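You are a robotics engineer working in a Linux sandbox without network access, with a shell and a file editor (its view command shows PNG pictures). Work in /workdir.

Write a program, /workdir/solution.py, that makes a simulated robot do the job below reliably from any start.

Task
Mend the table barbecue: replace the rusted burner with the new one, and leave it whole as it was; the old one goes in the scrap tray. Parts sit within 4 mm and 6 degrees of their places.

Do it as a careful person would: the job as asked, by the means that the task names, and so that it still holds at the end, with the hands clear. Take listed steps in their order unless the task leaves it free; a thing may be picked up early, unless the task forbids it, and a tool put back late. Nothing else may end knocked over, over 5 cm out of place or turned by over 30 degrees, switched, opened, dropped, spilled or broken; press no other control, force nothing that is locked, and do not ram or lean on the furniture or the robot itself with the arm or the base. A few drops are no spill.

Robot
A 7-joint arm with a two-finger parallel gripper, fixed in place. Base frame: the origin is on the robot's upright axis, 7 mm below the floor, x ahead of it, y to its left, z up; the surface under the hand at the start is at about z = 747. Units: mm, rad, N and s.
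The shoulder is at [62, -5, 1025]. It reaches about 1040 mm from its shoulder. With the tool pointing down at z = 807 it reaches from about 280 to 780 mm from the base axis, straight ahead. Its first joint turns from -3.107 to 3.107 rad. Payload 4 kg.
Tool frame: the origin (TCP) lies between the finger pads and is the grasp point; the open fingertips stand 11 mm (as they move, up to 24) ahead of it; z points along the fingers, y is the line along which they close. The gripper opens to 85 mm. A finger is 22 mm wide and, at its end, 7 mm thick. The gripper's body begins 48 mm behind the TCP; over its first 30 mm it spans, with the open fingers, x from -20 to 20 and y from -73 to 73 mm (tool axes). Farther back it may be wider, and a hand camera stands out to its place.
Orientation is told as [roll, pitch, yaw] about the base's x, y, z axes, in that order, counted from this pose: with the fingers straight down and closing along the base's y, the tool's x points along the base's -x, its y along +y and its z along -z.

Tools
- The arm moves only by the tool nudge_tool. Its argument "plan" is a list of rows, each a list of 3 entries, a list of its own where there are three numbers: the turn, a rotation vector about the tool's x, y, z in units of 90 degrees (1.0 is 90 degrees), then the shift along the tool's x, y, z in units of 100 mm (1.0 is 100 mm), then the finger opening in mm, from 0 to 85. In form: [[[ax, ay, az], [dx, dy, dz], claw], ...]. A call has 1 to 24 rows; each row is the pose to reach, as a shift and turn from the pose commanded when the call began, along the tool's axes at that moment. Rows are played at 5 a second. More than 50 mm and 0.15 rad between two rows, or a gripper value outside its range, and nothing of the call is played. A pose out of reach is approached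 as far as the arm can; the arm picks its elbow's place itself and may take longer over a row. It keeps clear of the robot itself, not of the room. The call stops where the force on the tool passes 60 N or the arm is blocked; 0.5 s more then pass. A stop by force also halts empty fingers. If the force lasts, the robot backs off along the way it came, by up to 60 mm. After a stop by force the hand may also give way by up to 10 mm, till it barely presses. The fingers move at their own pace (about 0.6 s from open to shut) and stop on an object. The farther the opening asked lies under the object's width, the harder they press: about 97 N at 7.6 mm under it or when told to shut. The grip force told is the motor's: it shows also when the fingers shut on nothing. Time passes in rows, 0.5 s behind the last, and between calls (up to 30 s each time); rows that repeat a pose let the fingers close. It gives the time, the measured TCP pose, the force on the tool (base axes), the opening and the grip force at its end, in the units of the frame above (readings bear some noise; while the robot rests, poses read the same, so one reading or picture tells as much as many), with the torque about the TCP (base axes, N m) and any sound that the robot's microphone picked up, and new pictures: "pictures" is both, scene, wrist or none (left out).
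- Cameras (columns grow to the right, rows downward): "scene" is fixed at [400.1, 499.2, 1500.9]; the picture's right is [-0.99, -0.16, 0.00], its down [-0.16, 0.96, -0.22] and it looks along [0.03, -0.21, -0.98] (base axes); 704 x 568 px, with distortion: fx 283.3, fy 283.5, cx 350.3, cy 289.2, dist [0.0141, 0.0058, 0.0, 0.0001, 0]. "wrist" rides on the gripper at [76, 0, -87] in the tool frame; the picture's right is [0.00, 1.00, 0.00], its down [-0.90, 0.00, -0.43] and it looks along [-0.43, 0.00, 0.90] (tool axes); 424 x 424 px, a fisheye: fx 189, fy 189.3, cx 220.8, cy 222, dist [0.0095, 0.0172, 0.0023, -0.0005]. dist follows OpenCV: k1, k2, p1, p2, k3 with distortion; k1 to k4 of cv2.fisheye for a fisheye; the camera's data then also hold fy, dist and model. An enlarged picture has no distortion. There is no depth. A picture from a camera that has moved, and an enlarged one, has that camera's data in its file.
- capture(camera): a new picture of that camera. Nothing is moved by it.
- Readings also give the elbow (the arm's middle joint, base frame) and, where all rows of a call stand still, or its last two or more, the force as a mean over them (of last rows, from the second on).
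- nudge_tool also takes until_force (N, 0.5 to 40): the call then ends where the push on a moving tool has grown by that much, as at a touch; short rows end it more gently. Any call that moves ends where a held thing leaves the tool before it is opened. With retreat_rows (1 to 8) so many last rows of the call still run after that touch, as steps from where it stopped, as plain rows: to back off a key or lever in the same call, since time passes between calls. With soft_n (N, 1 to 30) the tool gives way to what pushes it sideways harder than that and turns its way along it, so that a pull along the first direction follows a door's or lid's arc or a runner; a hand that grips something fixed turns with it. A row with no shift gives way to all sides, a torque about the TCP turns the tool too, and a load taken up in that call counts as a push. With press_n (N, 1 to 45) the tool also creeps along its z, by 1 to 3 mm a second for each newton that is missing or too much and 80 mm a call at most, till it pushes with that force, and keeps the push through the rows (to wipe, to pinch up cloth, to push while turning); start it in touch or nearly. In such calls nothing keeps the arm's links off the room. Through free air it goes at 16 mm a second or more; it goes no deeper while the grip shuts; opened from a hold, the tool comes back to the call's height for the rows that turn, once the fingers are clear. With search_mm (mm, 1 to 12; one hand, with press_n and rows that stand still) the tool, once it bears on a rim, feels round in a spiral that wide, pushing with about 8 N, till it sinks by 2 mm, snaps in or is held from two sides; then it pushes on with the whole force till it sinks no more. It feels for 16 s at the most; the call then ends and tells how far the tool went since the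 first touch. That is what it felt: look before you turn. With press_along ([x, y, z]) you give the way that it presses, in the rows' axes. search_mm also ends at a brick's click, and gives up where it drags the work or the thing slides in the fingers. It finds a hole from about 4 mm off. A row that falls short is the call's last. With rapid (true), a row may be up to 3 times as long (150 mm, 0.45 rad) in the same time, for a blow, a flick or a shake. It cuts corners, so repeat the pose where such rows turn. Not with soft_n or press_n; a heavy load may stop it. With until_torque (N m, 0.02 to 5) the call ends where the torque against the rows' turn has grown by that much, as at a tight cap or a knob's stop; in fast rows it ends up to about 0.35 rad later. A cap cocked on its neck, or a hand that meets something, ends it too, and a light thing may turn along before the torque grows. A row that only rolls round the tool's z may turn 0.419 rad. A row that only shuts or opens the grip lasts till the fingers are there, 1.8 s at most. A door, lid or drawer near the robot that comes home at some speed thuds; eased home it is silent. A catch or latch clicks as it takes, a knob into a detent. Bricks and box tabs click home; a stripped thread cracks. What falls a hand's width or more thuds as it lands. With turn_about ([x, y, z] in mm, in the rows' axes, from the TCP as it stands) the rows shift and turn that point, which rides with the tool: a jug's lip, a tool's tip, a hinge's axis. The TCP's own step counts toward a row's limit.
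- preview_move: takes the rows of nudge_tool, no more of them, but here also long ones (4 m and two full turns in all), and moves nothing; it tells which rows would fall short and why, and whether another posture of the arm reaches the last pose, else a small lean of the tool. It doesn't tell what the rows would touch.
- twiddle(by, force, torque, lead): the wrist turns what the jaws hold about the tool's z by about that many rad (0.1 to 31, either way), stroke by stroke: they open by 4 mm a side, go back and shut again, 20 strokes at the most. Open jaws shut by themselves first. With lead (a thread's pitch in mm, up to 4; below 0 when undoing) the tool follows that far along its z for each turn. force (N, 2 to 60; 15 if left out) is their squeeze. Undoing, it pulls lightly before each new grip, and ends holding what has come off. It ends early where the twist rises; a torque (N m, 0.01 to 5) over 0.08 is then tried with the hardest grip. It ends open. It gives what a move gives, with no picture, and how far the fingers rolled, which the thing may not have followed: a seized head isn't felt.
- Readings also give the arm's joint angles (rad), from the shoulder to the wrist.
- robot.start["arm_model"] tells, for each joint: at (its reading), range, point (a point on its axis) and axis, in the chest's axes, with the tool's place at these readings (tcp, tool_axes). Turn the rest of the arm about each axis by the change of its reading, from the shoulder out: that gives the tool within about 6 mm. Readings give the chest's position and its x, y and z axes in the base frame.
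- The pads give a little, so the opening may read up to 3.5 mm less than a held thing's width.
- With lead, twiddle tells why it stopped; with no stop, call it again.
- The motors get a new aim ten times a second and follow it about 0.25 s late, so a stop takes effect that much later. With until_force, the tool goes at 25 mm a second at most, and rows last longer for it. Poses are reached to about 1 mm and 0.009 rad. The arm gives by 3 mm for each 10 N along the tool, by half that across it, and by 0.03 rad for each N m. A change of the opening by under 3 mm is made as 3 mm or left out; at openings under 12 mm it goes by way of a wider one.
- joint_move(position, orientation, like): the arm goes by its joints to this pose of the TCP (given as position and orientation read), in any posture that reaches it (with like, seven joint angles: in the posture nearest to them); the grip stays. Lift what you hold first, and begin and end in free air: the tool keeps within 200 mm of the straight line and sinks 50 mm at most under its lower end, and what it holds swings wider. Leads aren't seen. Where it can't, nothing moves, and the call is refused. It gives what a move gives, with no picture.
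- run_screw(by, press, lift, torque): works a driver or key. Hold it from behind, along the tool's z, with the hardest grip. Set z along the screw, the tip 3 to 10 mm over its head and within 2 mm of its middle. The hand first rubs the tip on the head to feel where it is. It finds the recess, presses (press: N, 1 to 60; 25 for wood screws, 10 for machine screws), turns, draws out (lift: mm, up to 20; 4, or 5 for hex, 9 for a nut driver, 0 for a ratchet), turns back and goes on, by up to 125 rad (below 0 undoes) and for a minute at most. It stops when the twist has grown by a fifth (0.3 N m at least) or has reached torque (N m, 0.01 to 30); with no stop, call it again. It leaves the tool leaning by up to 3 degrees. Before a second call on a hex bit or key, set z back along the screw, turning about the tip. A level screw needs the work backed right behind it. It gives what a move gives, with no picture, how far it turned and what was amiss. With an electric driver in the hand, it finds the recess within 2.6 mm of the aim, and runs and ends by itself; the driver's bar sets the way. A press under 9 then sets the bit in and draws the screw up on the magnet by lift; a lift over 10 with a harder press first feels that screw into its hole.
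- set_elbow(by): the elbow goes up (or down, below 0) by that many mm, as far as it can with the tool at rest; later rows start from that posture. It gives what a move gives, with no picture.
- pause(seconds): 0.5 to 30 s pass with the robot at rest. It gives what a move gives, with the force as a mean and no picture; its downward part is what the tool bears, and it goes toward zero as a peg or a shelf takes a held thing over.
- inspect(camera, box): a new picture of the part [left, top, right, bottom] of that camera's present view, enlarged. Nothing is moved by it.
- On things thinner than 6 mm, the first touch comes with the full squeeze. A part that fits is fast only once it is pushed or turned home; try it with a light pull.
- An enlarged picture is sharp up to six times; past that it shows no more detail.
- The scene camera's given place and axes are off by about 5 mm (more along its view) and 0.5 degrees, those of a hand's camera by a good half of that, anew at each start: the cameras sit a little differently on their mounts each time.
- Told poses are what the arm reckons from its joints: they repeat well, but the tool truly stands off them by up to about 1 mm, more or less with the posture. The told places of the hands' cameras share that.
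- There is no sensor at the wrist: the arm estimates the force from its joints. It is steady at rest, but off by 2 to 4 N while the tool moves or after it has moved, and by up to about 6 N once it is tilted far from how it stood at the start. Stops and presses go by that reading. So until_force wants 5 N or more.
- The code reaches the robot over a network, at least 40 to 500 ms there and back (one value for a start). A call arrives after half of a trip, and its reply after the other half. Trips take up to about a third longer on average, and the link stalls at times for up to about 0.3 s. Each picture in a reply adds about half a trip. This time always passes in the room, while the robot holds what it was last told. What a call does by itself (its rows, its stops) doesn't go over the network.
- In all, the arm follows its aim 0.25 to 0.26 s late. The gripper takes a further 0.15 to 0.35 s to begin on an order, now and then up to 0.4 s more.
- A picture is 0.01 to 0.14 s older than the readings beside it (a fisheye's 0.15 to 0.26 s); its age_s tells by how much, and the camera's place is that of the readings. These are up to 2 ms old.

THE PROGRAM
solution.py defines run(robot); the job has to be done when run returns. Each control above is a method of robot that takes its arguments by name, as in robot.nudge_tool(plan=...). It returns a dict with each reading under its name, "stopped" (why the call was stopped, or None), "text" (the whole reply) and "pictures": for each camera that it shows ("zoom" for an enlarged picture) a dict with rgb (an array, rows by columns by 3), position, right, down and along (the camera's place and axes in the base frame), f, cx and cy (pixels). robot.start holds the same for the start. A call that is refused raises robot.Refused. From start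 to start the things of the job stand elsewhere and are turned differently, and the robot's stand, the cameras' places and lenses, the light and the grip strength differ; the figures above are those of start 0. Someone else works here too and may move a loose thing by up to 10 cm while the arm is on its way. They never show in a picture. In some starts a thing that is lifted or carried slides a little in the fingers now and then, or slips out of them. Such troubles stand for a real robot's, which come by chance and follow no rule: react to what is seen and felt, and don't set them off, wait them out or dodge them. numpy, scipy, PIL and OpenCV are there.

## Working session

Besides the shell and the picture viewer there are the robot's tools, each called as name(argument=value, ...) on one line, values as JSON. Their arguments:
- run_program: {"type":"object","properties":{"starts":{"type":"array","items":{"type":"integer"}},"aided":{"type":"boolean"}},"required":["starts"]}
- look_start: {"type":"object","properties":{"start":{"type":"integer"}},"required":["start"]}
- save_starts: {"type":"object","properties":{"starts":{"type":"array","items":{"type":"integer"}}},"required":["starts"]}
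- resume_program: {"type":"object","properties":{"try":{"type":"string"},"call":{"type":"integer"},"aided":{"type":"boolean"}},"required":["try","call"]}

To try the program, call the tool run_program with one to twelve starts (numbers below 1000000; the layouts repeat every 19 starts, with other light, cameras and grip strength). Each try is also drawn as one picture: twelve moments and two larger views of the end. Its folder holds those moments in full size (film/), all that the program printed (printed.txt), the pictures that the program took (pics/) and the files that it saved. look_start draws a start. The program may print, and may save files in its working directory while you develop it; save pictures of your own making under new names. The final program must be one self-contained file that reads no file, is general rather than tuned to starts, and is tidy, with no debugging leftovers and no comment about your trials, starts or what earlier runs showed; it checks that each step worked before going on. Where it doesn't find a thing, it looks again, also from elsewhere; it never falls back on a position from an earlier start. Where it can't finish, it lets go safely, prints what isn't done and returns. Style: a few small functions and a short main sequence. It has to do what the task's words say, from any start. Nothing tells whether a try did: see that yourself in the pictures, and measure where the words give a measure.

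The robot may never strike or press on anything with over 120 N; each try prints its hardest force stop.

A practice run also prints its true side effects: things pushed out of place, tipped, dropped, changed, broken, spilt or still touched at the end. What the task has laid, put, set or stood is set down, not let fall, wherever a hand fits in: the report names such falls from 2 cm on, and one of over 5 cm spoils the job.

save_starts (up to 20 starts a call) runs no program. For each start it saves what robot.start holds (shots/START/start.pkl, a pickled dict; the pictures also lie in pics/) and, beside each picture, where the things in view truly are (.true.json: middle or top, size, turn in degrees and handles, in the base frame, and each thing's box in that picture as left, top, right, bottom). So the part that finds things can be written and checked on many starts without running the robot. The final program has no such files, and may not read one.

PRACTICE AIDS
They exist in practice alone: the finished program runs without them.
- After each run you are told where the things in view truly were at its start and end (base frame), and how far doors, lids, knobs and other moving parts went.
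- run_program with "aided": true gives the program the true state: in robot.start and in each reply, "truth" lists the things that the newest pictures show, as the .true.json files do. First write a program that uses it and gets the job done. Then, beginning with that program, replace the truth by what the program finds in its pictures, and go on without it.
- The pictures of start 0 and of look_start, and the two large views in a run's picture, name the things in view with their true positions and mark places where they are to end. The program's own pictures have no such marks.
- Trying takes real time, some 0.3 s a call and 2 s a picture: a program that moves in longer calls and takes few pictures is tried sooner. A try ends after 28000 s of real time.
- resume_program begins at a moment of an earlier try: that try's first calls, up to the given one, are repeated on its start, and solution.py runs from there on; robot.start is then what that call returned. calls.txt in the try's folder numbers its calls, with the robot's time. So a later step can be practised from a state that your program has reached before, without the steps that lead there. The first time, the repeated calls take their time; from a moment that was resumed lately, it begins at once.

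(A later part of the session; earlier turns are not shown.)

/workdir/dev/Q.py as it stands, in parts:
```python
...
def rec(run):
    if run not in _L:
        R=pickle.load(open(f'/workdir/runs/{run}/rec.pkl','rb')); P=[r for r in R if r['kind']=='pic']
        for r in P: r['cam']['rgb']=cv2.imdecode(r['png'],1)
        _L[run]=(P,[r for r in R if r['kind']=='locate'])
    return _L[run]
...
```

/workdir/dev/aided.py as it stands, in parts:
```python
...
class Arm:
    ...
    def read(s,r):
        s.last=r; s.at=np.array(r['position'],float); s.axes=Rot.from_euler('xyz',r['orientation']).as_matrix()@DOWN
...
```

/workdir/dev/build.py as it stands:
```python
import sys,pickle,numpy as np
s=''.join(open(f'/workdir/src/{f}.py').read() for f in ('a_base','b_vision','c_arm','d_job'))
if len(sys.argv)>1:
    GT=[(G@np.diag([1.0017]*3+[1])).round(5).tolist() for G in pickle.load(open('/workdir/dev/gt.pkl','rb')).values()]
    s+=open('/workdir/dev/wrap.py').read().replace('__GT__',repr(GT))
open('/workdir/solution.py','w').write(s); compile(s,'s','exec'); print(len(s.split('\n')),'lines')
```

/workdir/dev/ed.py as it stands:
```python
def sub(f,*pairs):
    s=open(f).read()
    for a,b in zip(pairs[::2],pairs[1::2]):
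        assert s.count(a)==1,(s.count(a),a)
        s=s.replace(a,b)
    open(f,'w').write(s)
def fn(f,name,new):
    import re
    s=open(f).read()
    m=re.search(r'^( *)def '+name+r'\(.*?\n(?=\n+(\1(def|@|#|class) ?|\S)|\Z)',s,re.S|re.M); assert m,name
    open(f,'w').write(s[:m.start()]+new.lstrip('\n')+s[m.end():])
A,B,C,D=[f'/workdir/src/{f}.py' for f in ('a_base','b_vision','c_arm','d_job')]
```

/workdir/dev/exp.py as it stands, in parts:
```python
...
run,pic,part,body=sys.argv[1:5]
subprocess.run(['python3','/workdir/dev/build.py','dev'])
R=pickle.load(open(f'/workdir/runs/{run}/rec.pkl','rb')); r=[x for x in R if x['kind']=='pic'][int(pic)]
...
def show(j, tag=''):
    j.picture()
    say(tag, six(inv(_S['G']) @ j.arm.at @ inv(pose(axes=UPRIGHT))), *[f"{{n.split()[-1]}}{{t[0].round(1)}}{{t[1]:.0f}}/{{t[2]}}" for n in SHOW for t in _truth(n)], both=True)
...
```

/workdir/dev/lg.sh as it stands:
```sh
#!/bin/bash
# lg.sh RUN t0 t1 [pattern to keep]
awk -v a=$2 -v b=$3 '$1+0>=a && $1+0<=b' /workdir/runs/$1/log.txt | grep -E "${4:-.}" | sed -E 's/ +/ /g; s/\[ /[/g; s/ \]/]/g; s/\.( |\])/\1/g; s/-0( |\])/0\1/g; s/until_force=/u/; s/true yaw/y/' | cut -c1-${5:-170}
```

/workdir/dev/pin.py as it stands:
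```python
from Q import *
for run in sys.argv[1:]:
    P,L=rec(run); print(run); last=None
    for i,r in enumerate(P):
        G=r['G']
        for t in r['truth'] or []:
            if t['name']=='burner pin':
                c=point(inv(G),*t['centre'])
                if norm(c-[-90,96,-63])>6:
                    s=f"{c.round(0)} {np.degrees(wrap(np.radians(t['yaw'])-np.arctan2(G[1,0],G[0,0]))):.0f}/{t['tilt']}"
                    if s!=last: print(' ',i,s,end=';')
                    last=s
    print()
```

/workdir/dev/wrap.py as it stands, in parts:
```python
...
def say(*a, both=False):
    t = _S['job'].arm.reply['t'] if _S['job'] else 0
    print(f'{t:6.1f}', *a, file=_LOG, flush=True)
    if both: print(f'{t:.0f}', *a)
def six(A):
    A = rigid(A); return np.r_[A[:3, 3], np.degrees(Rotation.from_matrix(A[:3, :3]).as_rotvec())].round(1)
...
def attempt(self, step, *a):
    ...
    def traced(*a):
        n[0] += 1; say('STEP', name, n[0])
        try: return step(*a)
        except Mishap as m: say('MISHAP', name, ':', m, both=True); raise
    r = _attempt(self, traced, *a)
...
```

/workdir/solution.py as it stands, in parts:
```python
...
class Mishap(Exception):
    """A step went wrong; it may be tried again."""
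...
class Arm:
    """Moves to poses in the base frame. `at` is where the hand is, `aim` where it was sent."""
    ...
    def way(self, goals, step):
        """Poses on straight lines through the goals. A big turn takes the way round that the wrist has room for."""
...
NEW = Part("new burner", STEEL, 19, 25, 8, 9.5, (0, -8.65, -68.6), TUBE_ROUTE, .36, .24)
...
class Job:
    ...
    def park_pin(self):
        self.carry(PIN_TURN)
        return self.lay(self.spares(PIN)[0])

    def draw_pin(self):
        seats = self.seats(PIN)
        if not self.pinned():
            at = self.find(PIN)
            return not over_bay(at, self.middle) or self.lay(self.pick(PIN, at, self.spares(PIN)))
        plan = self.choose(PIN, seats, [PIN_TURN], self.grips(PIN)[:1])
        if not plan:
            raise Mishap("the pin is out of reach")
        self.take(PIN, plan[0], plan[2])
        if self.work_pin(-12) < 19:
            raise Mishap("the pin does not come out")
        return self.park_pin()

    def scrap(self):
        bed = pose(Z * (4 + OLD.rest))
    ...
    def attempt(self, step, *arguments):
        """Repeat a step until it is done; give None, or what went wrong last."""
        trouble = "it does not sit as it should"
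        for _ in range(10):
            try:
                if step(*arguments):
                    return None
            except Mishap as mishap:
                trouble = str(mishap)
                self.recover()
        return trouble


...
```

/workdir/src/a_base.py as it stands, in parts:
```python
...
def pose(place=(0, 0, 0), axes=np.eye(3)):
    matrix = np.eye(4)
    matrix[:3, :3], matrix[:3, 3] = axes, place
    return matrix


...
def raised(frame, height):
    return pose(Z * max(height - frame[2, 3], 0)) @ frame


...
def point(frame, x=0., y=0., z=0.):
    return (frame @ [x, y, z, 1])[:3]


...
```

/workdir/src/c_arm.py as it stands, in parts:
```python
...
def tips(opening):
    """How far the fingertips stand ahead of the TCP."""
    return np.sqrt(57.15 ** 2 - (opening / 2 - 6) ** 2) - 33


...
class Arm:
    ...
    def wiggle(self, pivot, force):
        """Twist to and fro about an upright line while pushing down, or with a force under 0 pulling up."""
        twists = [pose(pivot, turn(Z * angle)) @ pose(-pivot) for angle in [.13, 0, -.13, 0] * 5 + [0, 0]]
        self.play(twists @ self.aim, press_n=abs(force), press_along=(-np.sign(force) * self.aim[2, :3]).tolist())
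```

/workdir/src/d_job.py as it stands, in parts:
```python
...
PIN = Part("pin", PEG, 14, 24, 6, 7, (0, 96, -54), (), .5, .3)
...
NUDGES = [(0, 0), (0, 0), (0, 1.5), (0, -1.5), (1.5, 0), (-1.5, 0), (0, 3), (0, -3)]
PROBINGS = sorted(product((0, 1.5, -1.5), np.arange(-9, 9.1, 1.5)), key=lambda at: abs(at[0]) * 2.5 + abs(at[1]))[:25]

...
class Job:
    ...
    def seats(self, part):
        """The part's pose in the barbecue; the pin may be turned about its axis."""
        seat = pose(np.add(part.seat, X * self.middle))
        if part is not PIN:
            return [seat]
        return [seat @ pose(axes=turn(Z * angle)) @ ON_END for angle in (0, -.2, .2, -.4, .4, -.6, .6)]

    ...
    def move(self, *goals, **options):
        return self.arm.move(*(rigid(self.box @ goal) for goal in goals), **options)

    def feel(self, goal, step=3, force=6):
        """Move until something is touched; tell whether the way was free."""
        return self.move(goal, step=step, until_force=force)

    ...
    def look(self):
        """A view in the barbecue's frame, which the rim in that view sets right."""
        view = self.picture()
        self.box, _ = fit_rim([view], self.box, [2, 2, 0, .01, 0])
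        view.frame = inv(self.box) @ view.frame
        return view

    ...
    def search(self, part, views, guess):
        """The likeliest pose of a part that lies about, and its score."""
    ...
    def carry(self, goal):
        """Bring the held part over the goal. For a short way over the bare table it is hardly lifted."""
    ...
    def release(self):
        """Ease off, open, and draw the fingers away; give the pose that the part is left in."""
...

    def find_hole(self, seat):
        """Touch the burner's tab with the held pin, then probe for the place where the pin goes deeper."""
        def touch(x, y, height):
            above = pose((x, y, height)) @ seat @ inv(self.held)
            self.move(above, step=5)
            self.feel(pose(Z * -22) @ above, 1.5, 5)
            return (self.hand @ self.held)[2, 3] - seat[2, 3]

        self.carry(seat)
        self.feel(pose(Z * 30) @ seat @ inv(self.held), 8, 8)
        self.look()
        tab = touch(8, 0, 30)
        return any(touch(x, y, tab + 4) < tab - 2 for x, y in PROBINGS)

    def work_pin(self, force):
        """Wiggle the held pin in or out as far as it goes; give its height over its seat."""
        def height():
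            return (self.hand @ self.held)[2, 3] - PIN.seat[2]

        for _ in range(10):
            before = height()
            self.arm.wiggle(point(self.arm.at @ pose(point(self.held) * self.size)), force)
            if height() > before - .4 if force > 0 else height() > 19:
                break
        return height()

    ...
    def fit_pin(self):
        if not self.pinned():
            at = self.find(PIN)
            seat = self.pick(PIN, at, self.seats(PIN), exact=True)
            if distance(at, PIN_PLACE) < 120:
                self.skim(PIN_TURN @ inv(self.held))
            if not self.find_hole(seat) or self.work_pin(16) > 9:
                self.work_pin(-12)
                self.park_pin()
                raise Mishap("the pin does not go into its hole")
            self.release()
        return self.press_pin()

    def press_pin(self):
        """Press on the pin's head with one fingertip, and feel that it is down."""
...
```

```bash
cd /workdir/dev && python3 - <<'E'
from ed import *
fn(D,'find_hole','''
    def pin_height(self):
        """How far the held pin is above its seat."""
        return (self.hand @ self.held)[2, 3] - PIN.seat[2]

    def probe(self, seat, x, y, height):
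        """Lower the held pin from this offset to its seat until it touches; give its height then."""
        above = pose((x, y, height)) @ seat @ inv(self.held)
        self.move(raised(self.hand, above[2, 3]), above, step=5, until_force=10)
        self.feel(pose(Z * -22) @ above, 1.5, 5)
        return self.pin_height()

    def find_holes(self, seat):
        """Probe for the hole in the burner's tab, then, with the tab in tow, for the one in the shelf under it."""
        self.carry(seat)
        self.feel(pose(Z * 30) @ seat @ inv(self.held), 8, 8)
        self.look()
        tab = self.probe(seat, 8, 0, 30)
        return all(self.pin_height() < floor or any(self.probe(seat, x, y, hover) < floor for x, y in PROBINGS)
                   for hover, floor in ((tab + 4, tab - 2), (tab - 2.2, tab - 4.3)))
''')
fn(D,'work_pin','''
    def work_pin(self, force):
        """Wiggle the held pin in or out as far as it goes; give its height then."""
        for _ in range(10):
            before = self.pin_height()
            self.arm.wiggle(point(self.arm.at @ pose(point(self.held) * self.size)), force)
            if self.pin_height() > (before - .4 if force > 0 else 19):
                break
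        return self.pin_height()
''')
sub(D,'self.find_hole(seat)','self.find_holes(seat)',
'PROBINGS = sorted(product((0, 1.5, -1.5), np.arange(-9, 9.1, 1.5)), key=lambda at: abs(at[0]) * 2.5 + abs(at[1]))[:25]',
'PROBINGS = sorted(((x * 1.6, y * 1.8 + x * .9 - .6) for x, y in product(range(-3, 4), range(-6, 7))),\n                  key=lambda at: np.hypot(at[0] * 1.4, at[1] + .7))[:36]')
E
grep -n " 353\.[0-9] s" ../runs/029_start34/calls.txt
cat > /tmp/b.py <<'E'
seat = j.seats(PIN)[0]; j.look(); show(j, 'start'); tab = j.pin_height() + 3.3
for x, y in PROBINGS[:12]:
    h = j.probe(seat, x, y, tab - 2.2); show(j, f'{x:.1f} {y:.1f} {h - tab:.1f}')
    if h < tab - 4.3: break
say(j.work_pin(16), both=True); show(j); j.release(); say(j.press_pin(), both=True)
E
cd ..; python3 dev/exp.py 029_start34 38 PIN /tmp/b.py; grep -h "until_force=28" runs/02[5-9]*/log.txt | sed -E 's/ +/ /g' | cut -c1-80
```

```text
196:196 353.5 s nudge_tool
1110 lines
 617.5 > [ 78.5 101.4 -12.6 17.6 0.1 -0.2] F [ 2. -1. 13.] M [-0.1 -0. 0.1] o 11
 394.1 > [ 79. 100.9 -10.6 17.8 -0.3 -0.1] F [-1. -2. 15.] M [-0.1 -0.5 -0. ] o 
 398.9 > [ 79.9 100. -12.6 17.6 -0.5 -0.2] F [ 1. -6. 16.] M [-0. -0.2 -0.2] o 1
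 439.3 > [ 79.7 100.1 -14.7 17.7 -0.8 0. ] F [ 2. -4. 26.] M [-0.2 -0.5 0.1] o 1
 371.9 > [ 80.9 99.7 -16.6 17.4 -0.4 0.1] F [ 1. -3. 24.] M [-0.4 -0.3 0.2] o 12
 444.7 > [ 80. 99.8 -15.2 17.3 -0.6 -0.1] F [ 0. -3. 22.] M [-0.5 -0.3 0.2] o 11
 402.9 > [ 79.8 100.1 -14. 17.6 -0.6 -0.1] F [ 4. -4. 22.] M [-0.2 -0.1 0.3] o 1
 323.1 > [ 79.7 100.5 -13.8 17.7 -0.1 -0.2] F [ 0. -5. 16.] M [-0. -0.2 0.1] o 1
 413.4 > [ 80.3 99.7 -16.1 17.8 -0.3 -0.1] F [ 2. -2. 20.] M [-0.4 -0.2 -0.3] o 
 354.4 > [ 80. 100.9 -14.8 17.9 -0.1 0.3] F [-0. -2. 14.] M [-0.1 -0.2 0.1] o 11
 426.9 > [ 80. 99.8 -14.4 17.5 -0.4 0.3] F [ 1. -6. 23.] M [-0.3 -0.4 -0.1] o 12
 393.3 > [ 79.9 100.2 -14.9 17.5 -0.2 -0.1] F [ 3. -5. 16.] M [-0.2 -0.2 0.2] o 
 375.5 > [ 80.4 100.1 -15.8 17.8 -0.3 -0.1] F [ 1. -3. 15.] M [-0.2 -0.3 0.2] o 
 492.2 > [ 80.1 100.3 -14.2 17.5 -0.3 0.1] F [ 2. -4. 17.] M [-0.1 -0.3 0.1] o 1
 407.4 > [ 80.1 100.1 -14.2 17.6 -0.6 -0.1] F [ 4. -6. 22.] M [-0.1 -0.2 -0.1] o
1385.7 > [ 81. 99.8 -17.9 17.5 -0.3 0.1] F [ 2. -5. 14.] M [-0. 0.2 -0. ] o 11.9
1394.3 > [ 80.6 99.6 -17.9 17.5 -0.3 -0.2] F [ 1. -5. 14.] M [-0.1 0.1 -0.1] o 1
1402.6 > [ 80.1 99.6 -17.9 17.3 -0.4 -0.2] F [ 2. -5. 14.] M [-0.1 0.1 -0. ] o 1
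 383.0 > [ 79.8 100. -14.4 17.5 -0.4 -0.3] F [ 2. -3. 19.] M [-0.5 -0.3 0.1] o 1
```

resume_program(try="029_start34", call=196, aided=true)

```text
start 34: the program ran to its end; ended at 404 s after 21 calls; force stops 0; side effects: none; picture: runs/031_start34/film.png
truly, at the start (base frame, mm): burner middle [465.0, 404.0, 745.0], turned -39.0 degrees; flame tent middle [229.0, 598.0, 830.0], turned -40.0 degrees; flame tent middle [367.0, 481.0, 830.0], turned -40.0 degrees; wire grate middle [229.0, 598.0, 849.0], turned -40.0 degrees; wire grate middle [367.0, 481.0, 849.0], turned -40.0 degrees; scrap top [600.0, 280.0, 739.0], turned -27.0 degrees; first barbecue dial middle [126.0, 476.0, 797.0], turned to 0.0 degrees (shut 0.0, open 90.0); second barbecue dial middle [264.0, 359.0, 797.0], turned to 0.0 degrees (shut 0.0, open 90.0); table barbecue middle [294.0, 535.0, 800.0], turned -40.0 degrees
truly, at the end (base frame, mm): burner middle [361.0, 474.0, 796.0], turned -40.0 degrees; flame tent middle [229.0, 598.0, 830.0], turned -40.0 degrees; flame tent middle [226.0, 603.0, 880.0], turned -9.0 degrees; wire grate middle [229.0, 598.0, 849.0], turned -40.0 degrees; wire grate middle [232.0, 597.0, 863.0], turned -40.0 degrees; burner pin middle [430.0, 555.0, 802.0], turned -51.0 degrees; rusted burner middle [599.0, 281.0, 749.0], turned -27.0 degrees; scrap top [600.0, 280.0, 739.0], turned -27.0 degrees; second barbecue dial middle [263.0, 359.0, 797.0], turned to 0.0 degrees (shut 0.0, open 90.0); table barbecue middle [294.0, 535.0, 800.0], turned -40.0 degrees; first barbecue dial middle [126.0, 476.0, 797.0], turned to 0.0 degrees (shut 0.0, open 90.0); scrap tray middle [600.0, 280.0, 752.0], turned -27.0 degrees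; leaflet middle [719.0, 575.0, 871.0], turned -36.0 degrees
truly, parts that move: first barbecue dial turns from 0 (shut) to 90 (open) degrees: 0 at the start, 0 to 0 on the way, 0 at the end; second barbecue dial turns from 0 (shut) to 90 (open) degrees: 0 at the start, 0 to 0 on the way, 0 at the end
354 start [ 88.6  80.1 -23.3  45.1   0.3   0.4] burner[ 88.8  -5.6 -68.5]0/0 pin[ 88.1  99.2 -47.7]-12/1
357 0.0 -0.6 -13.2 [ 89.2  76.9 -33.1  45.1  -0.4   0.1] burner[ 88.6  -8.4 -68.5]-1/0 pin[ 89.3  96.3 -57.6]-13/0
387 -1.9551143099210293
387  [ 88.6  78.9 -42.1  46.3   0.    0.3] burner[ 89.4  -6.4 -68.5]0/0 pin[ 88.   97.8 -62.6]-10/0
401 True
403 END grate[-87   1  -2]0/0 tent[-96   2  15]31/0 burner[ 89  -9 -69]0/0 pin[ 89  96 -63]-11/0 burner[ 393   -2 -115]13/0 tray[ 394   -2 -112]13/0
```

```bash
cd /workdir/dev; cat > t10.py <<'E'
from Q import *
import re
for d in sorted(glob.glob('/workdir/runs/*/log.txt')):
    run=d.split('/')[-2]
    if int(run[:3])<int(sys.argv[1]): continue
    rows=[np.array(re.search(r'\[(.*?)\]',l).group(1).split(),float) for l in open(d) if 'until_force=28' in l]
    if not rows: continue
    s=norm(rec(run)[0][-1]['box'][:3,0]); print(run,round(s,2),[round(float(r[2]+41-(11*np.sin(.3)+tips(12)*np.cos(.3))/s),1) for r in rows],open(d).read().count('heard: snap'),end=' | ')
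E
python3 t10.py 25
```

```text
025_start2 0.93 [0.2] 1 | 026_start0 0.91 [1.6] 1 | 026_start13 0.93 [0.1] 1 | 027_start10 0.99 [-0.2] 1 | 027_start14 1.07 [-0.3] 1 | 027_start17 1.0 [-0.4] 1 | 027_start18 0.96 [-0.4] 1 | 027_start4 0.95 [-0.5] 1 | 027_start6 1.03 [-0.6] 1 | 029_start22 1.01 [0.0] 1 | 029_start26 0.99 [-0.1] 1 | 029_start27 0.99 [-0.4] 1 | 029_start28 1.05 [0.1] 1 | 029_start30 0.95 [-1.0] 1 | 029_start31 0.98 [-0.1] 1 | 029_start34 1.0 [-3.1, -3.1, -3.1] 1 | 029_start35 0.98 [-0.4] 1 | 031_start34 1.0 [0.1] 1 | 
```

```bash
cd /workdir; grep -B1 "left the tool" runs/02[2-9]*/log.txt | grep -v "STOP the\|^--" | sed -E 's/ +/ /g; s/runs.//; s/.log.txt//; s/F \[.*M \[[^]]*\]//' | cut -c1-120; python3 dev/pin.py 029_start30 | cut -c1-300
```

```text
025_start0- 410.3 > [-295.3 -88.5 85. -13.1 73.6 -144.5]  o 12.9 
025_start0: 416.2 > [-296.1 -88.4 -44.5 -12.9 73.5 -144.5]  o 3.6 STOP until_force=8 stopped in row 13: the held thing l
025_start0: 416.2 STOP stopped in row 13: the held thing left the tool; the command
025_start1- 288.0 > [-295.5 -85.3 85.2 -10.7 61.8 -149.7]  o 14.1 until_force=15 
025_start1: 289.1 > [-262.7 -71.3 84.9 -18.8 65.3 -164.6]  o 4.4 STOP heard: thud stopped in row 3: the held thing left 
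025_start1: 289.1 STOP stopped in row 3: the held thing left the tool; the commande
025_start5- 78.7 > [89.7 0.4 50.3 -0.5 0.1 0.4]  o 55.9 until_force=15 
025_start5: 80.5 > [-88.4 -1.1 48.8 -0.5 -0.3 25.5]  o 47.3 STOP stopped in row 6: the held thing left the tool; the com
025_start5: 80.5 STOP stopped in row 6: the held thing left the tool; the commande
026_start0- 414.6 ROOF [40] 1500 0.20 [-89.8 1.6 2.6 0.3 0.1 25.5] ERR [-1.1 2.3 -1.4] true yaw 26.1 tilt 0 0.1s
026_start0: 417.9 > [88.3 -2.7 50.4 0.2 0. 0.5]  o 42.3 STOP stopped in row 9: the held thing left the tool; the command
026_start0: 417.9 STOP stopped in row 9: the held thing left the tool; the commande
029_start30- 132.1 > [-310.6 -124.9 -65. 45.2 -0.1 0.1]  o 13.3 
029_start30: 137.1 > [-310.6 -120.8 -77.7 23. -51.3 123.7]  o 3.7 STOP until_force=12 stopped in row 22: the held thing 
029_start30: 137.1 STOP stopped in row 22: the held thing left the tool; the command
029_start30- 554.0 GRID [60] 1500 0.49 [-88.9 0.5 2. 0.2 -0.4 -0.2] ERR [-0.4 -1.1 0.8] true yaw 0.7 tilt 0 0.1s
029_start30: 556.8 > [ 1.1 1.1 43. 0.1 0. 0.2]  o 18.3 STOP stopped in row 7: the held thing left the tool; the commande
029_start30: 556.8 STOP stopped in row 7: the held thing left the tool; the commande
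029_start35- 403.4 ROOF [41] 1500 0.20 [-92.8 -4.7 4.7 0.9 -0.2 31.9] ERR [ 0.8 -1.5 0.7] true yaw 32.2 tilt 0 0.1s
029_start35: 405.9 > [-30.3 -3. 45.3 0.1 0.1 32. ]  o 46.0 STOP stopped in row 6: the held thing left the tool; the comm
029_start35: 405.9 STOP stopped in row 6: the held thing left the tool; the commande
029_start30
  13 [ 90.  96. -63.] -0/0;  14 [-377.  -19. -122.] 137/90;  47 [-310.  -96. -122.] 180/90;  49 [ 90.  98. -32.] -0/1;  50 [ 90.  96. -63.] -9/0;
```

```bash
cd /workdir; python3 - <<'E'
import glob,re,numpy as np
for d in sorted(glob.glob('/workdir/runs/02[5-9]*/log.txt')):
    L=open(d).read().split('\n'); out=[]; prev=None
    for l in L:
        m=re.search(r'> \[(.*?)\]',l)
        if not m: continue
        z=float(m.group(1).split()[2])
        if 'press_n' in l: out.append(f"{z-prev:+.1f}"+('S' if 'snap' in l else ''))
        prev=z
    print(d.split('/')[-2],' '.join(out[:12]))
E
```

```text
025_start0 +3.9 +16.7
025_start1 +80.8
025_start2 +2.1 +2.0 +1.8 +24.2 -11.4 -3.9S -1.0 +0.1
025_start5 +58.7
026_start0 +4.1 +17.0 -10.7 -3.6 -1.2S +0.0
026_start10 +80.2
026_start13 +86.0 -4.4S -0.1
026_start14 +56.0
027_start10 +80.7 -8.6 -6.1S +0.0
027_start14 +46.4 -12.6S -0.3
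027_start15 +79.8
027_start17 +79.7 -7.3S -1.3 -1.2 -1.1 +0.0
027_start18 +82.9 -11.1S -1.2 -0.6 -0.7 -0.7 -0.1
027_start4 +83.9 -7.7S -2.0 +0.0
027_start6 +4.6 +61.9 -13.8S -1.3 -1.6 -0.5 +0.1
027_start7 +81.1
029_start22 +49.5 -8.8 +0.0
029_start26 +81.7 -11.1S -0.1
029_start27 +52.2 -4.4S +0.0
029_start28 +52.8 -6.9S -1.8 -1.0 -0.5 +0.0
029_start30 +60.9 -16.8S +0.0
029_start31 +81.8 -3.4 -3.9S +0.0
029_start34 +80.2 -0.6 +67.0 -1.2 -0.3 -0.6 -0.5 +68.0 -1.4 -0.7 -0.8 -0.4
029_start35 +56.0 -8.8S -0.1
```

```bash
cd /workdir/dev && python3 - <<'E'
from ed import *
sub(D,'''                self.park_pin()
                raise Mishap("the pin does not go into its hole")''','''                self.park_pin()
                self.attempt(self.fit, NEW)
                raise Mishap("the pin does not go into its hole")''',
'''            except Mishap as mishap:''','''            except (Mishap, self.robot.Refused) as mishap:''')
open('inject.py','w').write('''

_plain = Arm.play
def _faulty(self, way, **k):
    rng = _S.setdefault('rng', np.random.default_rng(int(self.robot.start['pictures']['wrist']['rgb'].sum())))
    j = _S['job']
    if self.holding and j.part and 'press_n' not in k and len(way) > 2 and _S.get('drops', 0) < 3 and j.part.name.split()[0] in __PARTS__:
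        d = inv(way[0]) @ way[-1]; L = norm(d[:3, 3]) + 60 * norm(Rotation.from_matrix(d[:3, :3]).as_rotvec())
        if rng.random() < L / __LEN__ and _plain(self, way[:rng.integers(1, len(way))], **k):
            _S['drops'] = _S.get('drops', 0) + 1; claw = self.claw; self.holding = False
            say('DROP', j.part.name, six(j.hand @ j.held)[:3].round(0), both=True)
            self.claw = min(85., claw + 9 + 16); _plain(self, self.aim[None]); _plain(self, (pose(Z * 20) @ self.aim)[None]); self.claw = claw; _plain(self, self.aim[None]); self.holding = True
            raise Mishap('dropped')
    return _plain(self, way, **k)
Arm.play = _faulty
''')
sub('build.py',"open('/workdir/solution.py','w')","if len(sys.argv)>2: s+=open('/workdir/dev/inject.py').read().replace('__LEN__',sys.argv[2]).replace('__PARTS__',repr(sys.argv[3]))\nopen('/workdir/solution.py','w')")
sub('wrap.py',"say('MISHAP', name, ':', m, both=True)","say('MISHAP', name, ':', m, both=str(m) != 'dropped' and _S.get('last') != str(m)); _S['last'] = str(m)")
E
cd ..; python3 dev/build.py dev 1300 "grate flame rusted new pin"
```

```text
1126 lines
```

run_program(starts=[20,23,24,32,37,41], aided=true)

```text
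start 20: the program ran to its end; ended at 701 s after 324 calls; force stops 0; side effects: none; picture: runs/032_start20/film.png
truly, at the start (base frame, mm): burner middle [477.0, 389.0, 754.0], turned -49.0 degrees; flame tent middle [212.0, 639.0, 838.0], turned -46.0 degrees; flame tent middle [338.0, 511.0, 838.0], turned -46.0 degrees; wire grate middle [212.0, 639.0, 858.0], turned -46.0 degrees; wire grate middle [338.0, 511.0, 858.0], turned -46.0 degrees; scrap top [554.0, 273.0, 748.0], turned -41.0 degrees; second barbecue dial middle [225.0, 400.0, 806.0], turned to -0.0 degrees (shut 0.0, open 90.0); table barbecue middle [271.0, 570.0, 809.0], turned -46.0 degrees; first barbecue dial middle [99.0, 528.0, 806.0], turned to -0.0 degrees (shut 0.0, open 90.0)
truly, at the end (base frame, mm): flame tent middle [213.0, 639.0, 838.0], turned -46.0 degrees; flame tent middle [339.0, 510.0, 838.0], turned -46.0 degrees; wire grate middle [212.0, 639.0, 858.0], turned -46.0 degrees; wire grate middle [339.0, 511.0, 858.0], turned -45.0 degrees; rusted burner middle [554.0, 274.0, 758.0], turned -41.0 degrees; scrap top [554.0, 273.0, 748.0], turned -41.0 degrees; second barbecue dial middle [225.0, 400.0, 806.0], turned to 0.0 degrees (shut 0.0, open 90.0); table barbecue middle [271.0, 571.0, 809.0], turned -46.0 degrees; first barbecue dial middle [100.0, 528.0, 806.0], turned to 0.0 degrees (shut 0.0, open 90.0); scrap tray middle [554.0, 273.0, 763.0], turned -41.0 degrees; leaflet middle [746.0, 555.0, 887.0], turned -44.0 degrees
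truly, parts that move: second barbecue dial turns from 0 (shut) to 90 (open) degrees: -0 at the start, -0 to -0 on the way, 0 at the end; first barbecue dial turns from 0 (shut) to 90 (open) degrees: -0 at the start, -0 to -0 on the way, 0 at the end
64 DROP grate [-17.   0.  28.]
102 take_off grate x 2
178 DROP pin [-311. -106. -100.]
202 draw_pin x 2
364 DROP pin [-309. -104.    6.]
410 MISHAP fit_pin : the part slipped out
493 MISHAP fit_pin : the pin needs a new grip
604 fit_pin x 5
701 END grate[ 90   1 -15]0/0 tent[ 91   0 -35]-0/0 burner[ 90  -9 -68]-0/0 burner[ 410  -12 -115]4/0 tray[ 411  -12 -110]4/0

start 23: the program ran to its end; ended at 774 s after 413 calls; force stops 0; side effects: none; picture: runs/032_start23/film.png
truly, at the start (base frame, mm): burner middle [550.0, 337.0, 755.0], turned 136.0 degrees; flame tent middle [281.0, 565.0, 835.0], turned -45.0 degrees; flame tent middle [401.0, 445.0, 835.0], turned -45.0 degrees; wire grate middle [281.0, 565.0, 854.0], turned -45.0 degrees; wire grate middle [401.0, 445.0, 854.0], turned -45.0 degrees; scrap top [622.0, 216.0, 750.0], turned -26.0 degrees; second barbecue dial middle [295.0, 339.0, 805.0], turned to 0.0 degrees (shut 0.0, open 90.0); first barbecue dial middle [175.0, 459.0, 805.0], turned to 0.0 degrees (shut 0.0, open 90.0); table barbecue middle [337.0, 501.0, 808.0], turned -45.0 degrees
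truly, at the end (base frame, mm): burner middle [434.0, 421.0, 801.0], turned 118.0 degrees; flame tent middle [281.0, 566.0, 835.0], turned -45.0 degrees; flame tent middle [277.0, 567.0, 883.0], turned -14.0 degrees; wire grate middle [282.0, 566.0, 854.0], turned -46.0 degrees; wire grate middle [284.0, 565.0, 867.0], turned -46.0 degrees; burner pin middle [355.0, 535.0, 786.0], turned 47.0 degrees; rusted burner middle [620.0, 214.0, 759.0], turned -26.0 degrees; scrap top [622.0, 216.0, 750.0], turned -26.0 degrees; second barbecue dial middle [294.0, 340.0, 805.0], turned to 0.0 degrees (shut 0.0, open 90.0); table barbecue middle [338.0, 502.0, 808.0], turned -45.0 degrees; first barbecue dial middle [175.0, 461.0, 805.0], turned to 0.0 degrees (shut 0.0, open 90.0); scrap tray middle [622.0, 216.0, 764.0], turned -26.0 degrees; leaflet middle [779.0, 513.0, 882.0], turned -45.0 degrees
truly, parts that move: second barbecue dial turns from 0 (shut) to 90 (open) degrees: 0 at the start, 0 to 0 on the way, 0 at the end; first barbecue dial turns from 0 (shut) to 90 (open) degrees: 0 at the start, 0 to 0 on the way, 0 at the end
121 DROP pin [-55.  23.  70.]
169 draw_pin x 2
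262 DROP new burner [103.   2.  25.]
317 MISHAP fit new burner : the new burner is not to be seen
768 fit new burner x 10
Stopped, as the new burner is not to be seen. Not done: fit the new burner; pin the burner; put the flame tent back; put the grate back
773 END grate[-87   2  -2]-1/0 tent[-93  -2  15]31/0 burner[132   7 -71]163/169 pin[-12  32 -87]92/90 burner[ 424   -8 -115]19/0 tray[ 424   -5 -110]19/0

start 24: the program ran to its end; ended at 571 s after 315 calls; force stops 0; side effects: none; picture: runs/032_start24/film.png
truly, at the start (base frame, mm): burner middle [365.0, 325.0, 759.0], turned -56.0 degrees; flame tent middle [163.0, 611.0, 843.0], turned -52.0 degrees; flame tent middle [274.0, 472.0, 843.0], turned -52.0 degrees; wire grate middle [163.0, 611.0, 862.0], turned -52.0 degrees; wire grate middle [274.0, 472.0, 862.0], turned -52.0 degrees; scrap top [495.0, 244.0, 754.0], turned -42.0 degrees; second barbecue dial middle [151.0, 375.0, 811.0], turned to 0.0 degrees (shut 0.0, open 90.0); table barbecue middle [214.0, 538.0, 814.0], turned -52.0 degrees; first barbecue dial middle [40.0, 514.0, 811.0], turned to 0.0 degrees (shut 0.0, open 90.0)
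truly, at the end (base frame, mm): burner middle [157.0, 606.0, 810.0], turned -52.0 degrees; flame tent middle [163.0, 611.0, 843.0], turned -52.0 degrees; flame tent middle [274.0, 471.0, 843.0], turned -52.0 degrees; wire grate middle [163.0, 611.0, 862.0], turned -52.0 degrees; wire grate middle [275.0, 471.0, 862.0], turned -52.0 degrees; rusted burner middle [496.0, 244.0, 763.0], turned -42.0 degrees; scrap top [495.0, 244.0, 754.0], turned -42.0 degrees; table barbecue middle [214.0, 538.0, 814.0], turned -52.0 degrees; scrap tray middle [495.0, 244.0, 768.0], turned -42.0 degrees; leaflet middle [678.0, 498.0, 888.0], turned -58.0 degrees
truly, parts that move: second barbecue dial turns from 0 (shut) to 90 (open) degrees: 0 at the start, 0 to 0 on the way, 0 at the end; first barbecue dial turns from 0 (shut) to 90 (open) degrees: 0 at the start, 0 to 0 on the way, 0 at the end
121 DROP pin [-176.  -39.   70.]
138 draw_pin x 2
256 MISHAP fit_pin : something is in the way to the pin
325 DROP pin [-324.  -88. -105.]
376 MISHAP fit_pin : the pin needs a new grip
490 fit_pin x 5
571 END grate[ 91   0 -16]-0/0 tent[ 91   0 -35]-0/0 burner[ 90  -9 -68]-0/0 burner[ 409   33 -116]10/0 tray[ 408   32 -111]10/0

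start 32: the program ran to its end; ended at 626 s after 311 calls; force stops 0; side effects: none; picture: runs/032_start32/film.png
truly, at the start (base frame, mm): burner middle [444.0, 475.0, 747.0], turned 139.0 degrees; flame tent middle [168.0, 656.0, 825.0], turned -40.0 degrees; flame tent middle [296.0, 548.0, 825.0], turned -40.0 degrees; wire grate middle [168.0, 656.0, 843.0], turned -40.0 degrees; wire grate middle [296.0, 548.0, 843.0], turned -40.0 degrees; scrap top [524.0, 349.0, 742.0], turned -39.0 degrees; second barbecue dial middle [202.0, 435.0, 795.0], turned to -0.0 degrees (shut 0.0, open 90.0); scrap tray middle [524.0, 349.0, 756.0], turned -39.0 degrees; table barbecue middle [229.0, 598.0, 798.0], turned -40.0 degrees; first barbecue dial middle [73.0, 542.0, 795.0], turned to -0.0 degrees (shut 0.0, open 90.0)
truly, at the end (base frame, mm): burner middle [165.0, 644.0, 794.0], turned -42.0 degrees; burner middle [283.0, 530.0, 794.0], turned -41.0 degrees; flame tent middle [170.0, 651.0, 825.0], turned -42.0 degrees; flame tent middle [164.0, 648.0, 872.0], turned -11.0 degrees; wire grate middle [169.0, 650.0, 843.0], turned -42.0 degrees; wire grate middle [170.0, 652.0, 855.0], turned -42.0 degrees; burner pin middle [359.0, 617.0, 799.0], turned -41.0 degrees; rusted burner middle [525.0, 347.0, 751.0], turned -40.0 degrees; scrap top [524.0, 349.0, 742.0], turned -39.0 degrees; table barbecue middle [228.0, 590.0, 798.0], turned -42.0 degrees; scrap tray middle [524.0, 349.0, 756.0], turned -39.0 degrees; leaflet middle [636.0, 654.0, 875.0], turned -47.0 degrees
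truly, parts that move: second barbecue dial turns from 0 (shut) to 90 (open) degrees: -0 at the start, -0 to -0 on the way, 0 at the end; first barbecue dial turns from 0 (shut) to 90 (open) degrees: -0 at the start, -0 to -0 on the way, 0 at the end
325 DROP pin [ 90.  94. -37.]
362 MISHAP fit_pin : something is in the way to the pin
620 fit_pin x 10
Stopped, as something is in the way to the pin. Not done: pin the burner; put the flame tent back; put the grate back
626 END grate[-85  -4 -16]-2/0 grate[-86  -2  -3]-2/0 tent[-88  -9  15]29/0 burner[ 91 -24 -68]-1/0 pin[ 94 100 -63]-1/90 burner[ 416   -8 -115]-0/0 tray[ 414   -7 -109]1/0

start 37: the program ran to its end; ended at 715 s after 373 calls; force stops 0; side effects: none; picture: runs/032_start37/film.png
truly, at the start (base frame, mm): burner middle [382.0, 56.0, 744.0], turned -86.0 degrees; flame tent middle [388.0, 406.0, 825.0], turned -83.0 degrees; flame tent middle [409.0, 234.0, 825.0], turned -83.0 degrees; wire grate middle [388.0, 406.0, 844.0], turned -83.0 degrees; wire grate middle [409.0, 234.0, 844.0], turned -83.0 degrees; scrap top [441.0, -47.0, 738.0], turned -75.0 degrees; table barbecue middle [393.0, 319.0, 797.0], turned -83.0 degrees; second barbecue dial middle [257.0, 216.0, 794.0], turned to 0.0 degrees (shut 0.0, open 90.0); scrap tray middle [441.0, -47.0, 751.0], turned -75.0 degrees; first barbecue dial middle [237.0, 388.0, 794.0], turned to 0.0 degrees (shut 0.0, open 90.0); leaflet middle [754.0, 15.0, 858.0], turned -93.0 degrees
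truly, at the end (base frame, mm): burner middle [402.0, 248.0, 793.0], turned -94.0 degrees; flame tent middle [423.0, 420.0, 825.0], turned -94.0 degrees; flame tent middle [413.0, 232.0, 829.0], turned -90.0 degrees; wire grate middle [423.0, 419.0, 844.0], turned -94.0 degrees; wire grate middle [424.0, 418.0, 856.0], turned -94.0 degrees; rusted burner middle [439.0, -40.0, 747.0], turned 105.0 degrees; scrap top [441.0, -47.0, 738.0], turned -75.0 degrees; second barbecue dial middle [258.0, 258.0, 794.0], turned to 0.0 degrees (shut 0.0, open 90.0); table barbecue middle [411.0, 334.0, 797.0], turned -94.0 degrees; first barbecue dial middle [271.0, 431.0, 794.0], turned to 0.0 degrees (shut 0.0, open 90.0); scrap tray middle [441.0, -47.0, 752.0], turned -75.0 degrees
truly, parts that move: second barbecue dial turns from 0 (shut) to 90 (open) degrees: 0 at the start, 0 to 0 on the way, 0 at the end; first barbecue dial turns from 0 (shut) to 90 (open) degrees: 0 at the start, 0 to 0 on the way, 0 at the end
95 DROP flame tent [-21.   0.  21.]
130 take_off flame tent x 2
155 DROP pin [90. 95. 37.]
208 draw_pin x 2
245 DROP rusted burner [89. -1. 44.]
311 scrap x 3
485 MISHAP fit flame tent : the part slipped out
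528 MISHAP fit flame tent : the flame tent is not in the hand as it should be
559 MISHAP fit flame tent : the part slipped out
579 MISHAP fit flame tent : the fingers missed the flame tent
709 fit flame tent x 10
Stopped, as the fingers missed the flame tent. Not done: put the flame tent back; put the grate back
715 END grate[-99  37 -16]-11/0 grate[-98  38  -3]-11/0 tent[-100   38  -35]-11/0 tent[ 92   4 -31]-7/46 burner[ 75  -5 -68]-11/0 burner[ 376   -3 -116]-172/180 tray[ 383   -1 -111]8/0

start 41: the program ran to its end; ended at 436 s after 225 calls; force stops 0; side effects: tg burner old was dropped, not set down; picture: runs/032_start41/film.png
truly, at the start (base frame, mm): burner middle [495.0, 405.0, 754.0], turned 129.0 degrees; flame tent middle [241.0, 642.0, 839.0], turned -49.0 degrees; flame tent middle [361.0, 506.0, 839.0], turned -49.0 degrees; wire grate middle [241.0, 642.0, 859.0], turned -49.0 degrees; wire grate middle [361.0, 506.0, 859.0], turned -49.0 degrees; scrap top [562.0, 267.0, 748.0], turned -39.0 degrees; second barbecue dial middle [241.0, 400.0, 806.0], turned to 0.0 degrees (shut 0.0, open 90.0); first barbecue dial middle [121.0, 536.0, 806.0], turned to 0.0 degrees (shut 0.0, open 90.0); table barbecue middle [296.0, 570.0, 809.0], turned -49.0 degrees
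truly, at the end (base frame, mm): burner middle [495.0, 405.0, 754.0], turned 129.0 degrees; flame tent middle [241.0, 642.0, 839.0], turned -49.0 degrees; flame tent middle [237.0, 643.0, 890.0], turned -17.0 degrees; wire grate middle [241.0, 642.0, 859.0], turned -49.0 degrees; wire grate middle [242.0, 642.0, 872.0], turned -49.0 degrees; burner pin middle [15.0, 768.0, 751.0], turned -116.0 degrees; rusted burner middle [573.0, 227.0, 758.0], turned 146.0 degrees; scrap top [562.0, 267.0, 748.0], turned -39.0 degrees; table barbecue middle [296.0, 570.0, 809.0], turned -49.0 degrees; scrap tray middle [562.0, 267.0, 762.0], turned -39.0 degrees; leaflet middle [760.0, 524.0, 879.0], turned -42.0 degrees
truly, parts that move: second barbecue dial turns from 0 (shut) to 90 (open) degrees: 0 at the start, 0 to 0 on the way, 0 at the end; first barbecue dial turns from 0 (shut) to 90 (open) degrees: 0 at the start, 0 to 0 on the way, 0 at the end
59 DROP grate [-88.   2.   6.]
94 take_off grate x 2
165 DROP pin [-312. -106.  -93.]
185 draw_pin x 2
220 DROP rusted burner [401. -30.  50.]
247 MISHAP scrap : something is in the way to the rusted burner
429 scrap x 10
Stopped, as something is in the way to the rusted burner. Not done: put the rusted burner in the scrap tray; fit the new burner; pin the burner; put the flame tent back; put the grate back
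436 END grate[-89   1  -2]-0/0 tent[-93  -2  15]32/0 burner[ 252   33 -119]178/0 burner[ 436  -25 -115]-165/180 tray[ 399   -7 -111]10/0
```

```bash
cd /workdir; bash dev/lg.sh 032_start37 478 600 | grep -v "o 8[45]" | cut -c1-135 | head -75; cd dev; python3 - <<'E'
from Q import *
P,L=rec('032_start37'); print([(i,r['tag'],r['held'] is not None) for i,r in enumerate(P) if r['tag']=='fit flame tent'][:14])
E
```

```text
 478.8 > [-90.2 -7.6 43.2 0 -0.6 32.1] F [1 -1 0] M [0.1 0 0.1] o 66.1 u10 
 480.7 > [-89.5 -7.1 25.3 -0.1 -0.6 32] F [0 0 0] M [-0.1 0.1 -0.1] o 66.1 u6 
 482.0 > [-89.6 -7.1 25.7 -0.1 -0.6 32] F [0 0 0] M [0 0 -0.1] o 54.5 
 482.0 ROOF [45] 1500 0.19 [-91.2 -6 2.3 -0.5 -0.6 31.6] ERR [-1.6 1.7 -1.2] y 31.2 tilt 0 0.1s
 484.8 > [47.2 -3.1 45.6 0.6 -0.3 31.7] F [1 1 0] M [-0.2 0.1 -0.1] o 44.7 STOP stopped in row 8: the held thing left the tool; the com
 484.8 STOP stopped in row 8: the held thing left the tool; the commande
 484.8 MISHAP fit flame tent : the part slipped out
 487.8 > [47.2 -3.2 45.6 0.5 -0.3 31.7] F [1 1 0] M [-0.2 0.1 -0.1] o 66.1 
 487.8 STEP fit flame tent 2
 490.5 > [120.6 -74 93.9 0 0 -0.2] F [1 1 -1] M [-0.1 0.2 -0.1] o 66.1 
 494.1 ROOF [46, 47] 3000 0.23 [88.6 3.3 -50.8 1.8 0.7 32.7] ERR [-3 3.1 6.9] y 35.2 tilt 19 0.3s
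 494.1 ROOF [46, 47] 20000 0.23 [89.4 2.4 -46.8 0.3 0.2 32.7] ERR [-2.4 2.3 10.9] y 35.2 tilt 19 0.7s
 494.1 ROOF [46, 47] 30000 0.23 [89.5 2.4 -46.7 0.2 0.2 32.5] ERR [-2.3 2.4 11] y 35.2 tilt 19 0.9s
 494.1 ROOF [46, 47] 20000 0.31 [87.5 2.3 -58.1 5.5 11.4 32.5] ERR [-2 1.9 -0.6] y 35.2 tilt 19 0.7s
 498.3 > [50.9 -73.8 93.7 -0.1 0 0.1] F [2 0 -1] M [0.1 0.2 -0.1] o 66.1 
 501.0 > [95.9 1 61.9 5.9 11.5 32.5] F [1 0 0] M [0.1 0.1 0] o 66.1 
 504.9 > [95.6 0.8 -19.2 5.8 11.4 32.4] F [1 1 0] M [-0.3 0.3 0.1] o 66.1 u10 
 506.8 > [92.3 1.3 -36.6 5.4 11.4 32.4] F [0 -1 0] M [0.1 0.1 0] o 66.1 u6 
 508.3 > [92.7 1.1 -36.4 5.3 11.4 32.4] F [0 -1 0] M [-0.1 -0.1 -0.1] o 55.1 
 508.3 ROOF [48] 1500 0.22 [87.8 -4.1 -58.3 7.1 11.9 32.7] ERR [-1.5 -4.7 -0.9] y 35.2 tilt 19 0.1s
 510.6 > [91.8 2.5 -10.7 -1.1 -0.1 -0.2] F [2 0 -6] M [0.4 0 0.1] o 54.8 u16 
 512.5 > [88.8 0.8 19.1 -2.6 -0.1 -0.6] F [0 -1 -2] M [0 0 0] o 54.8 u16 
 514.3 > [91.3 1.3 45.2 -1.8 0.1 -0.5] F [0 0 -1] M [0.2 -0.1 0] o 54.8 
 514.3 ROOF [49] 1500 0.29 [90.3 0.9 22.5 16.7 0.1 0.1] ERR [-0.8 -4.5 -1.1] y 0.2 tilt 17 0.2s
 516.6 > [91 7.1 17.7 -18.1 0.3 -1] F [0 -1 -1] M [0.2 0.1 0.1] o 54.8 u8 
 516.6 ROOF [50] 1500 0.31 [91.3 3.1 -3.5 1.4 0.2 -0.3] ERR [0.9 -2.5 -0.7] y 0.2 tilt 2 0.1s
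 518.0 > [89.9 8.1 17.4 -18.7 -0.3 -1] F [0 0 0] M [0.3 0 0] o 54.5 
 520.7 > [89.8 6.6 -11.1 -20.1 0.1 -0.8] F [0 0 1] M [-0.1 0.2 -0.1] o 54.5 u7 
 522.2 > [89.5 7 -14.4 -20.6 0 -0.8] F [0 0 1] M [-0.2 0.3 -0.2] o 54.5 STOP u7 
 522.2 ROOF [51] 1500 0.26 [89.5 1 -34.6 10.5 0 -0.3] ERR [0.6 -2.4 -0.9] y -0.8 tilt 10 0.2s
 523.8 > [90.1 10 -11.7 -29.6 -0.2 0.3] F [0 -6 5] M [0.8 -0.1 0] o 54.5 
 525.4 > [89.8 10.6 -16 -29.9 -0.2 0] F [-2 -3 0] M [0 -0.2 0] o 54.5 STOP u7 
 525.4 ROOF [52] 1500 0.19 [93.1 -3.9 -36.3 10.1 -0.1 0.2] ERR [4.2 -7.2 -1.6] y -0.8 tilt 10 0.2s
 527.0 > [91.3 19.9 -13.3 -39.5 0 0] F [0 -6 2] M [0.6 0.1 -0.2] o 54.5 
 528.5 > [90.8 20 -15.6 -38.6 0.2 -0.4] F [0 -3 -2] M [0.1 0.1 0] o 54.5 STOP u7 
 528.5 ROOF [53] 1500 0.10 [90.9 7.9 -30 5.8 0.3 -0.5] ERR [4.3 -2.2 1.7] y -1.8 tilt 9 0.2s
 528.5 MISHAP fit flame tent : the flame tent is not in the hand as it should be
 532.1 > [90 20.4 -16.4 -38.3 0.4 -0.6] F [-1 -2 -2] M [0.2 0.2 0] o 54.5 STOP u6 
 533.0 > [90.2 20.3 -16 -38.5 0.4 -0.6] F [0 -3 -1] M [0.2 0.3 0] o 54.5 
 534.3 > [90.4 20.8 -16.4 -38.7 0.3 -0.3] F [1 -1 0] M [0.1 0.3 -0.1] o 65.5 
 535.6 > [90.7 31.5 -2.6 -38.8 0.5 -0.6] F [-1 -1 0] M [0 0.1 0] o 65.5 
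 535.6 released
 535.6 STEP fit flame tent 3
 537.5 > [92.3 26 129.8 -38.7 0.5 -0.5] F [0 -1 -1] M [-0.2 0.3 0] o 65.5 
 541.1 > [162.5 -59.1 129.9 0 -0.1 0.1] F [-1 -1 -2] M [0.1 -0.1 -0.1] o 65.5 
 541.1 swing [0.47, 0.15, -0.02, 1.91, 0.0, 1.08, -0.39] like [0.5, 0.15, 0.0, 1.91, -0.0, 1.08, -0.39]
 543.0 > [161.9 -59 94.6 -0.1 0.2 -0.4] F [1 1 -2] M [-0.1 0.1 -0.1] o 65.5 
 546.5 ROOF [54, 55] 3000 0.21 [103.6 10.7 -35.8 4.4 0.5 5.2] ERR [16.3 3.1 4.2] y -2.8 tilt 28 0.3s
 546.5 ROOF [54, 55] 20000 0.18 [103.1 10.4 -35.2 3.8 0.3 5.4] ERR [15.8 2.9 4.8] y -2.8 tilt 28 0.8s
 546.5 ROOF [54, 55] 30000 0.18 [103.2 10.5 -35.2 3.9 0.3 5.3] ERR [15.8 2.9 4.8] y -2.8 tilt 28 1.0s
 546.5 ROOF [54, 55] 20000 0.22 [99.4 20 -36.6 -5.2 -5.4 8.7] ERR [10.8 14.2 3.3] y -2.8 tilt 28 0.8s
 550.8 > [108.5 -60.4 95 -0.1 0.1 7.8] F [1 -1 -2] M [0.1 0.1 0] o 65.2 
 552.7 > [104.1 8 61.3 4.2 0.4 5.2] F [2 -2 -1] M [0.3 0.2 0] o 65.2 
 555.7 > [103.7 7.9 4.4 4.4 0.5 5.3] F [0 -2 0] M [0.2 0.1 0] o 65.2 u10 
 557.6 > [103.7 8.5 -14.3 4.4 0.4 5.3] F [0 -1 -2] M [0.3 0 -0.1] o 65.2 u6 
 559.1 > [103.7 8.9 -13.8 4.6 0.5 5.4] F [0 0 -1] M [0.3 0.1 -0.1] o 35.7 STOP stopped in row 1: the held thing left the tool; the comm
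 559.1 STOP stopped in row 1: the held thing left the tool; the commande
 559.1 MISHAP fit flame tent : the part slipped out
 560.8 STEP fit flame tent 4
 563.1 > [172.2 -58.4 95.8 0.2 0 -0.1] F [0 0 0] M [-0.1 0 -0.1] o 45.5 
 566.8 ROOF [56, 57] 3000 0.25 [107.7 7.5 -32.2 3.7 0.8 6.6] ERR [13.4 2.9 10.9] y -8.8 tilt 38 0.3s
 566.8 ROOF [56, 57] 20000 0.24 [107.5 8 -33.8 4.3 0.5 6.6] ERR [13.2 3.3 9.3] y -8.8 tilt 38 0.7s
 566.8 ROOF [56, 57] 30000 0.24 [107.5 7.9 -33.8 4.2 0.5 6.5] ERR [13.3 3.3 9.4] y -8.8 tilt 38 0.9s
 566.8 ROOF [56, 57] 20000 0.27 [106.2 8.3 -30.3 1.5 6.9 6.4] ERR [13.1 4.2 12.8] y -8.8 tilt 38 0.7s
 570.9 > [103.4 -58.5 94.7 -0.4 0.1 0.3] F [1 0 -2] M [-0.2 0.1 -0.1] o 65.2 
 572.8 > [108.3 5.6 61.5 3.7 1 6.5] F [1 0 -2] M [0 0.1 0.1] o 65.2 
 575.6 > [108.8 5.3 7.7 3.8 1 6.5] F [1 0 0] M [-0.2 0.1 0] o 65.2 u10 
 577.5 > [108 5.9 -10.7 3.7 0.6 6.5] F [0 0 0] M [0 0 0.1] o 65.2 u6 
 578.8 > [107.9 6.3 -10.3 3.8 0.6 6.5] F [1 -1 0] M [0.3 0 0] o 45.5 
 578.8 MISHAP fit flame tent : the fingers missed the flame tent
 581.8 > [107.9 6.4 -10.4 3.8 0.6 6.5] F [0 -1 -1] M [0.3 0 0] o 65.2 
 581.8 STEP fit flame tent 5
 584.3 > [184.7 -52.3 93.8 -0.2 0.1 0] F [1 2 -2] M [-0.3 0.2 0] o 65.2 
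 588.0 ROOF [58, 59] 3000 0.21 [106.6 18.3 -45 -0.7 -0.1 5.5] ERR [13.2 14.4 -1.8] y -8.8 tilt 40 0.3s
 588.0 ROOF [58, 59] 20000 0.21 [106.6 18 -45.3 -0.3 0 5.4] ERR [13.2 14.1 -2.1] y -8.8 tilt 40 0.7s
[(43, 'fit flame tent', False), (44, 'fit flame tent', False), (45, 'fit flame tent', True), (46, 'fit flame tent', False), (47, 'fit flame tent', False), (48, 'fit flame tent', True), (49, 'fit flame tent', True), (50, 'fit flame tent', True), (51, 'fit flame tent', True), (52, 'fit flame tent', True), (53, 'fit flame tent', True), (54, 'fit flame tent', False), (55, 'fit flame tent', False), (56, 'fit flame tent', False)]
```

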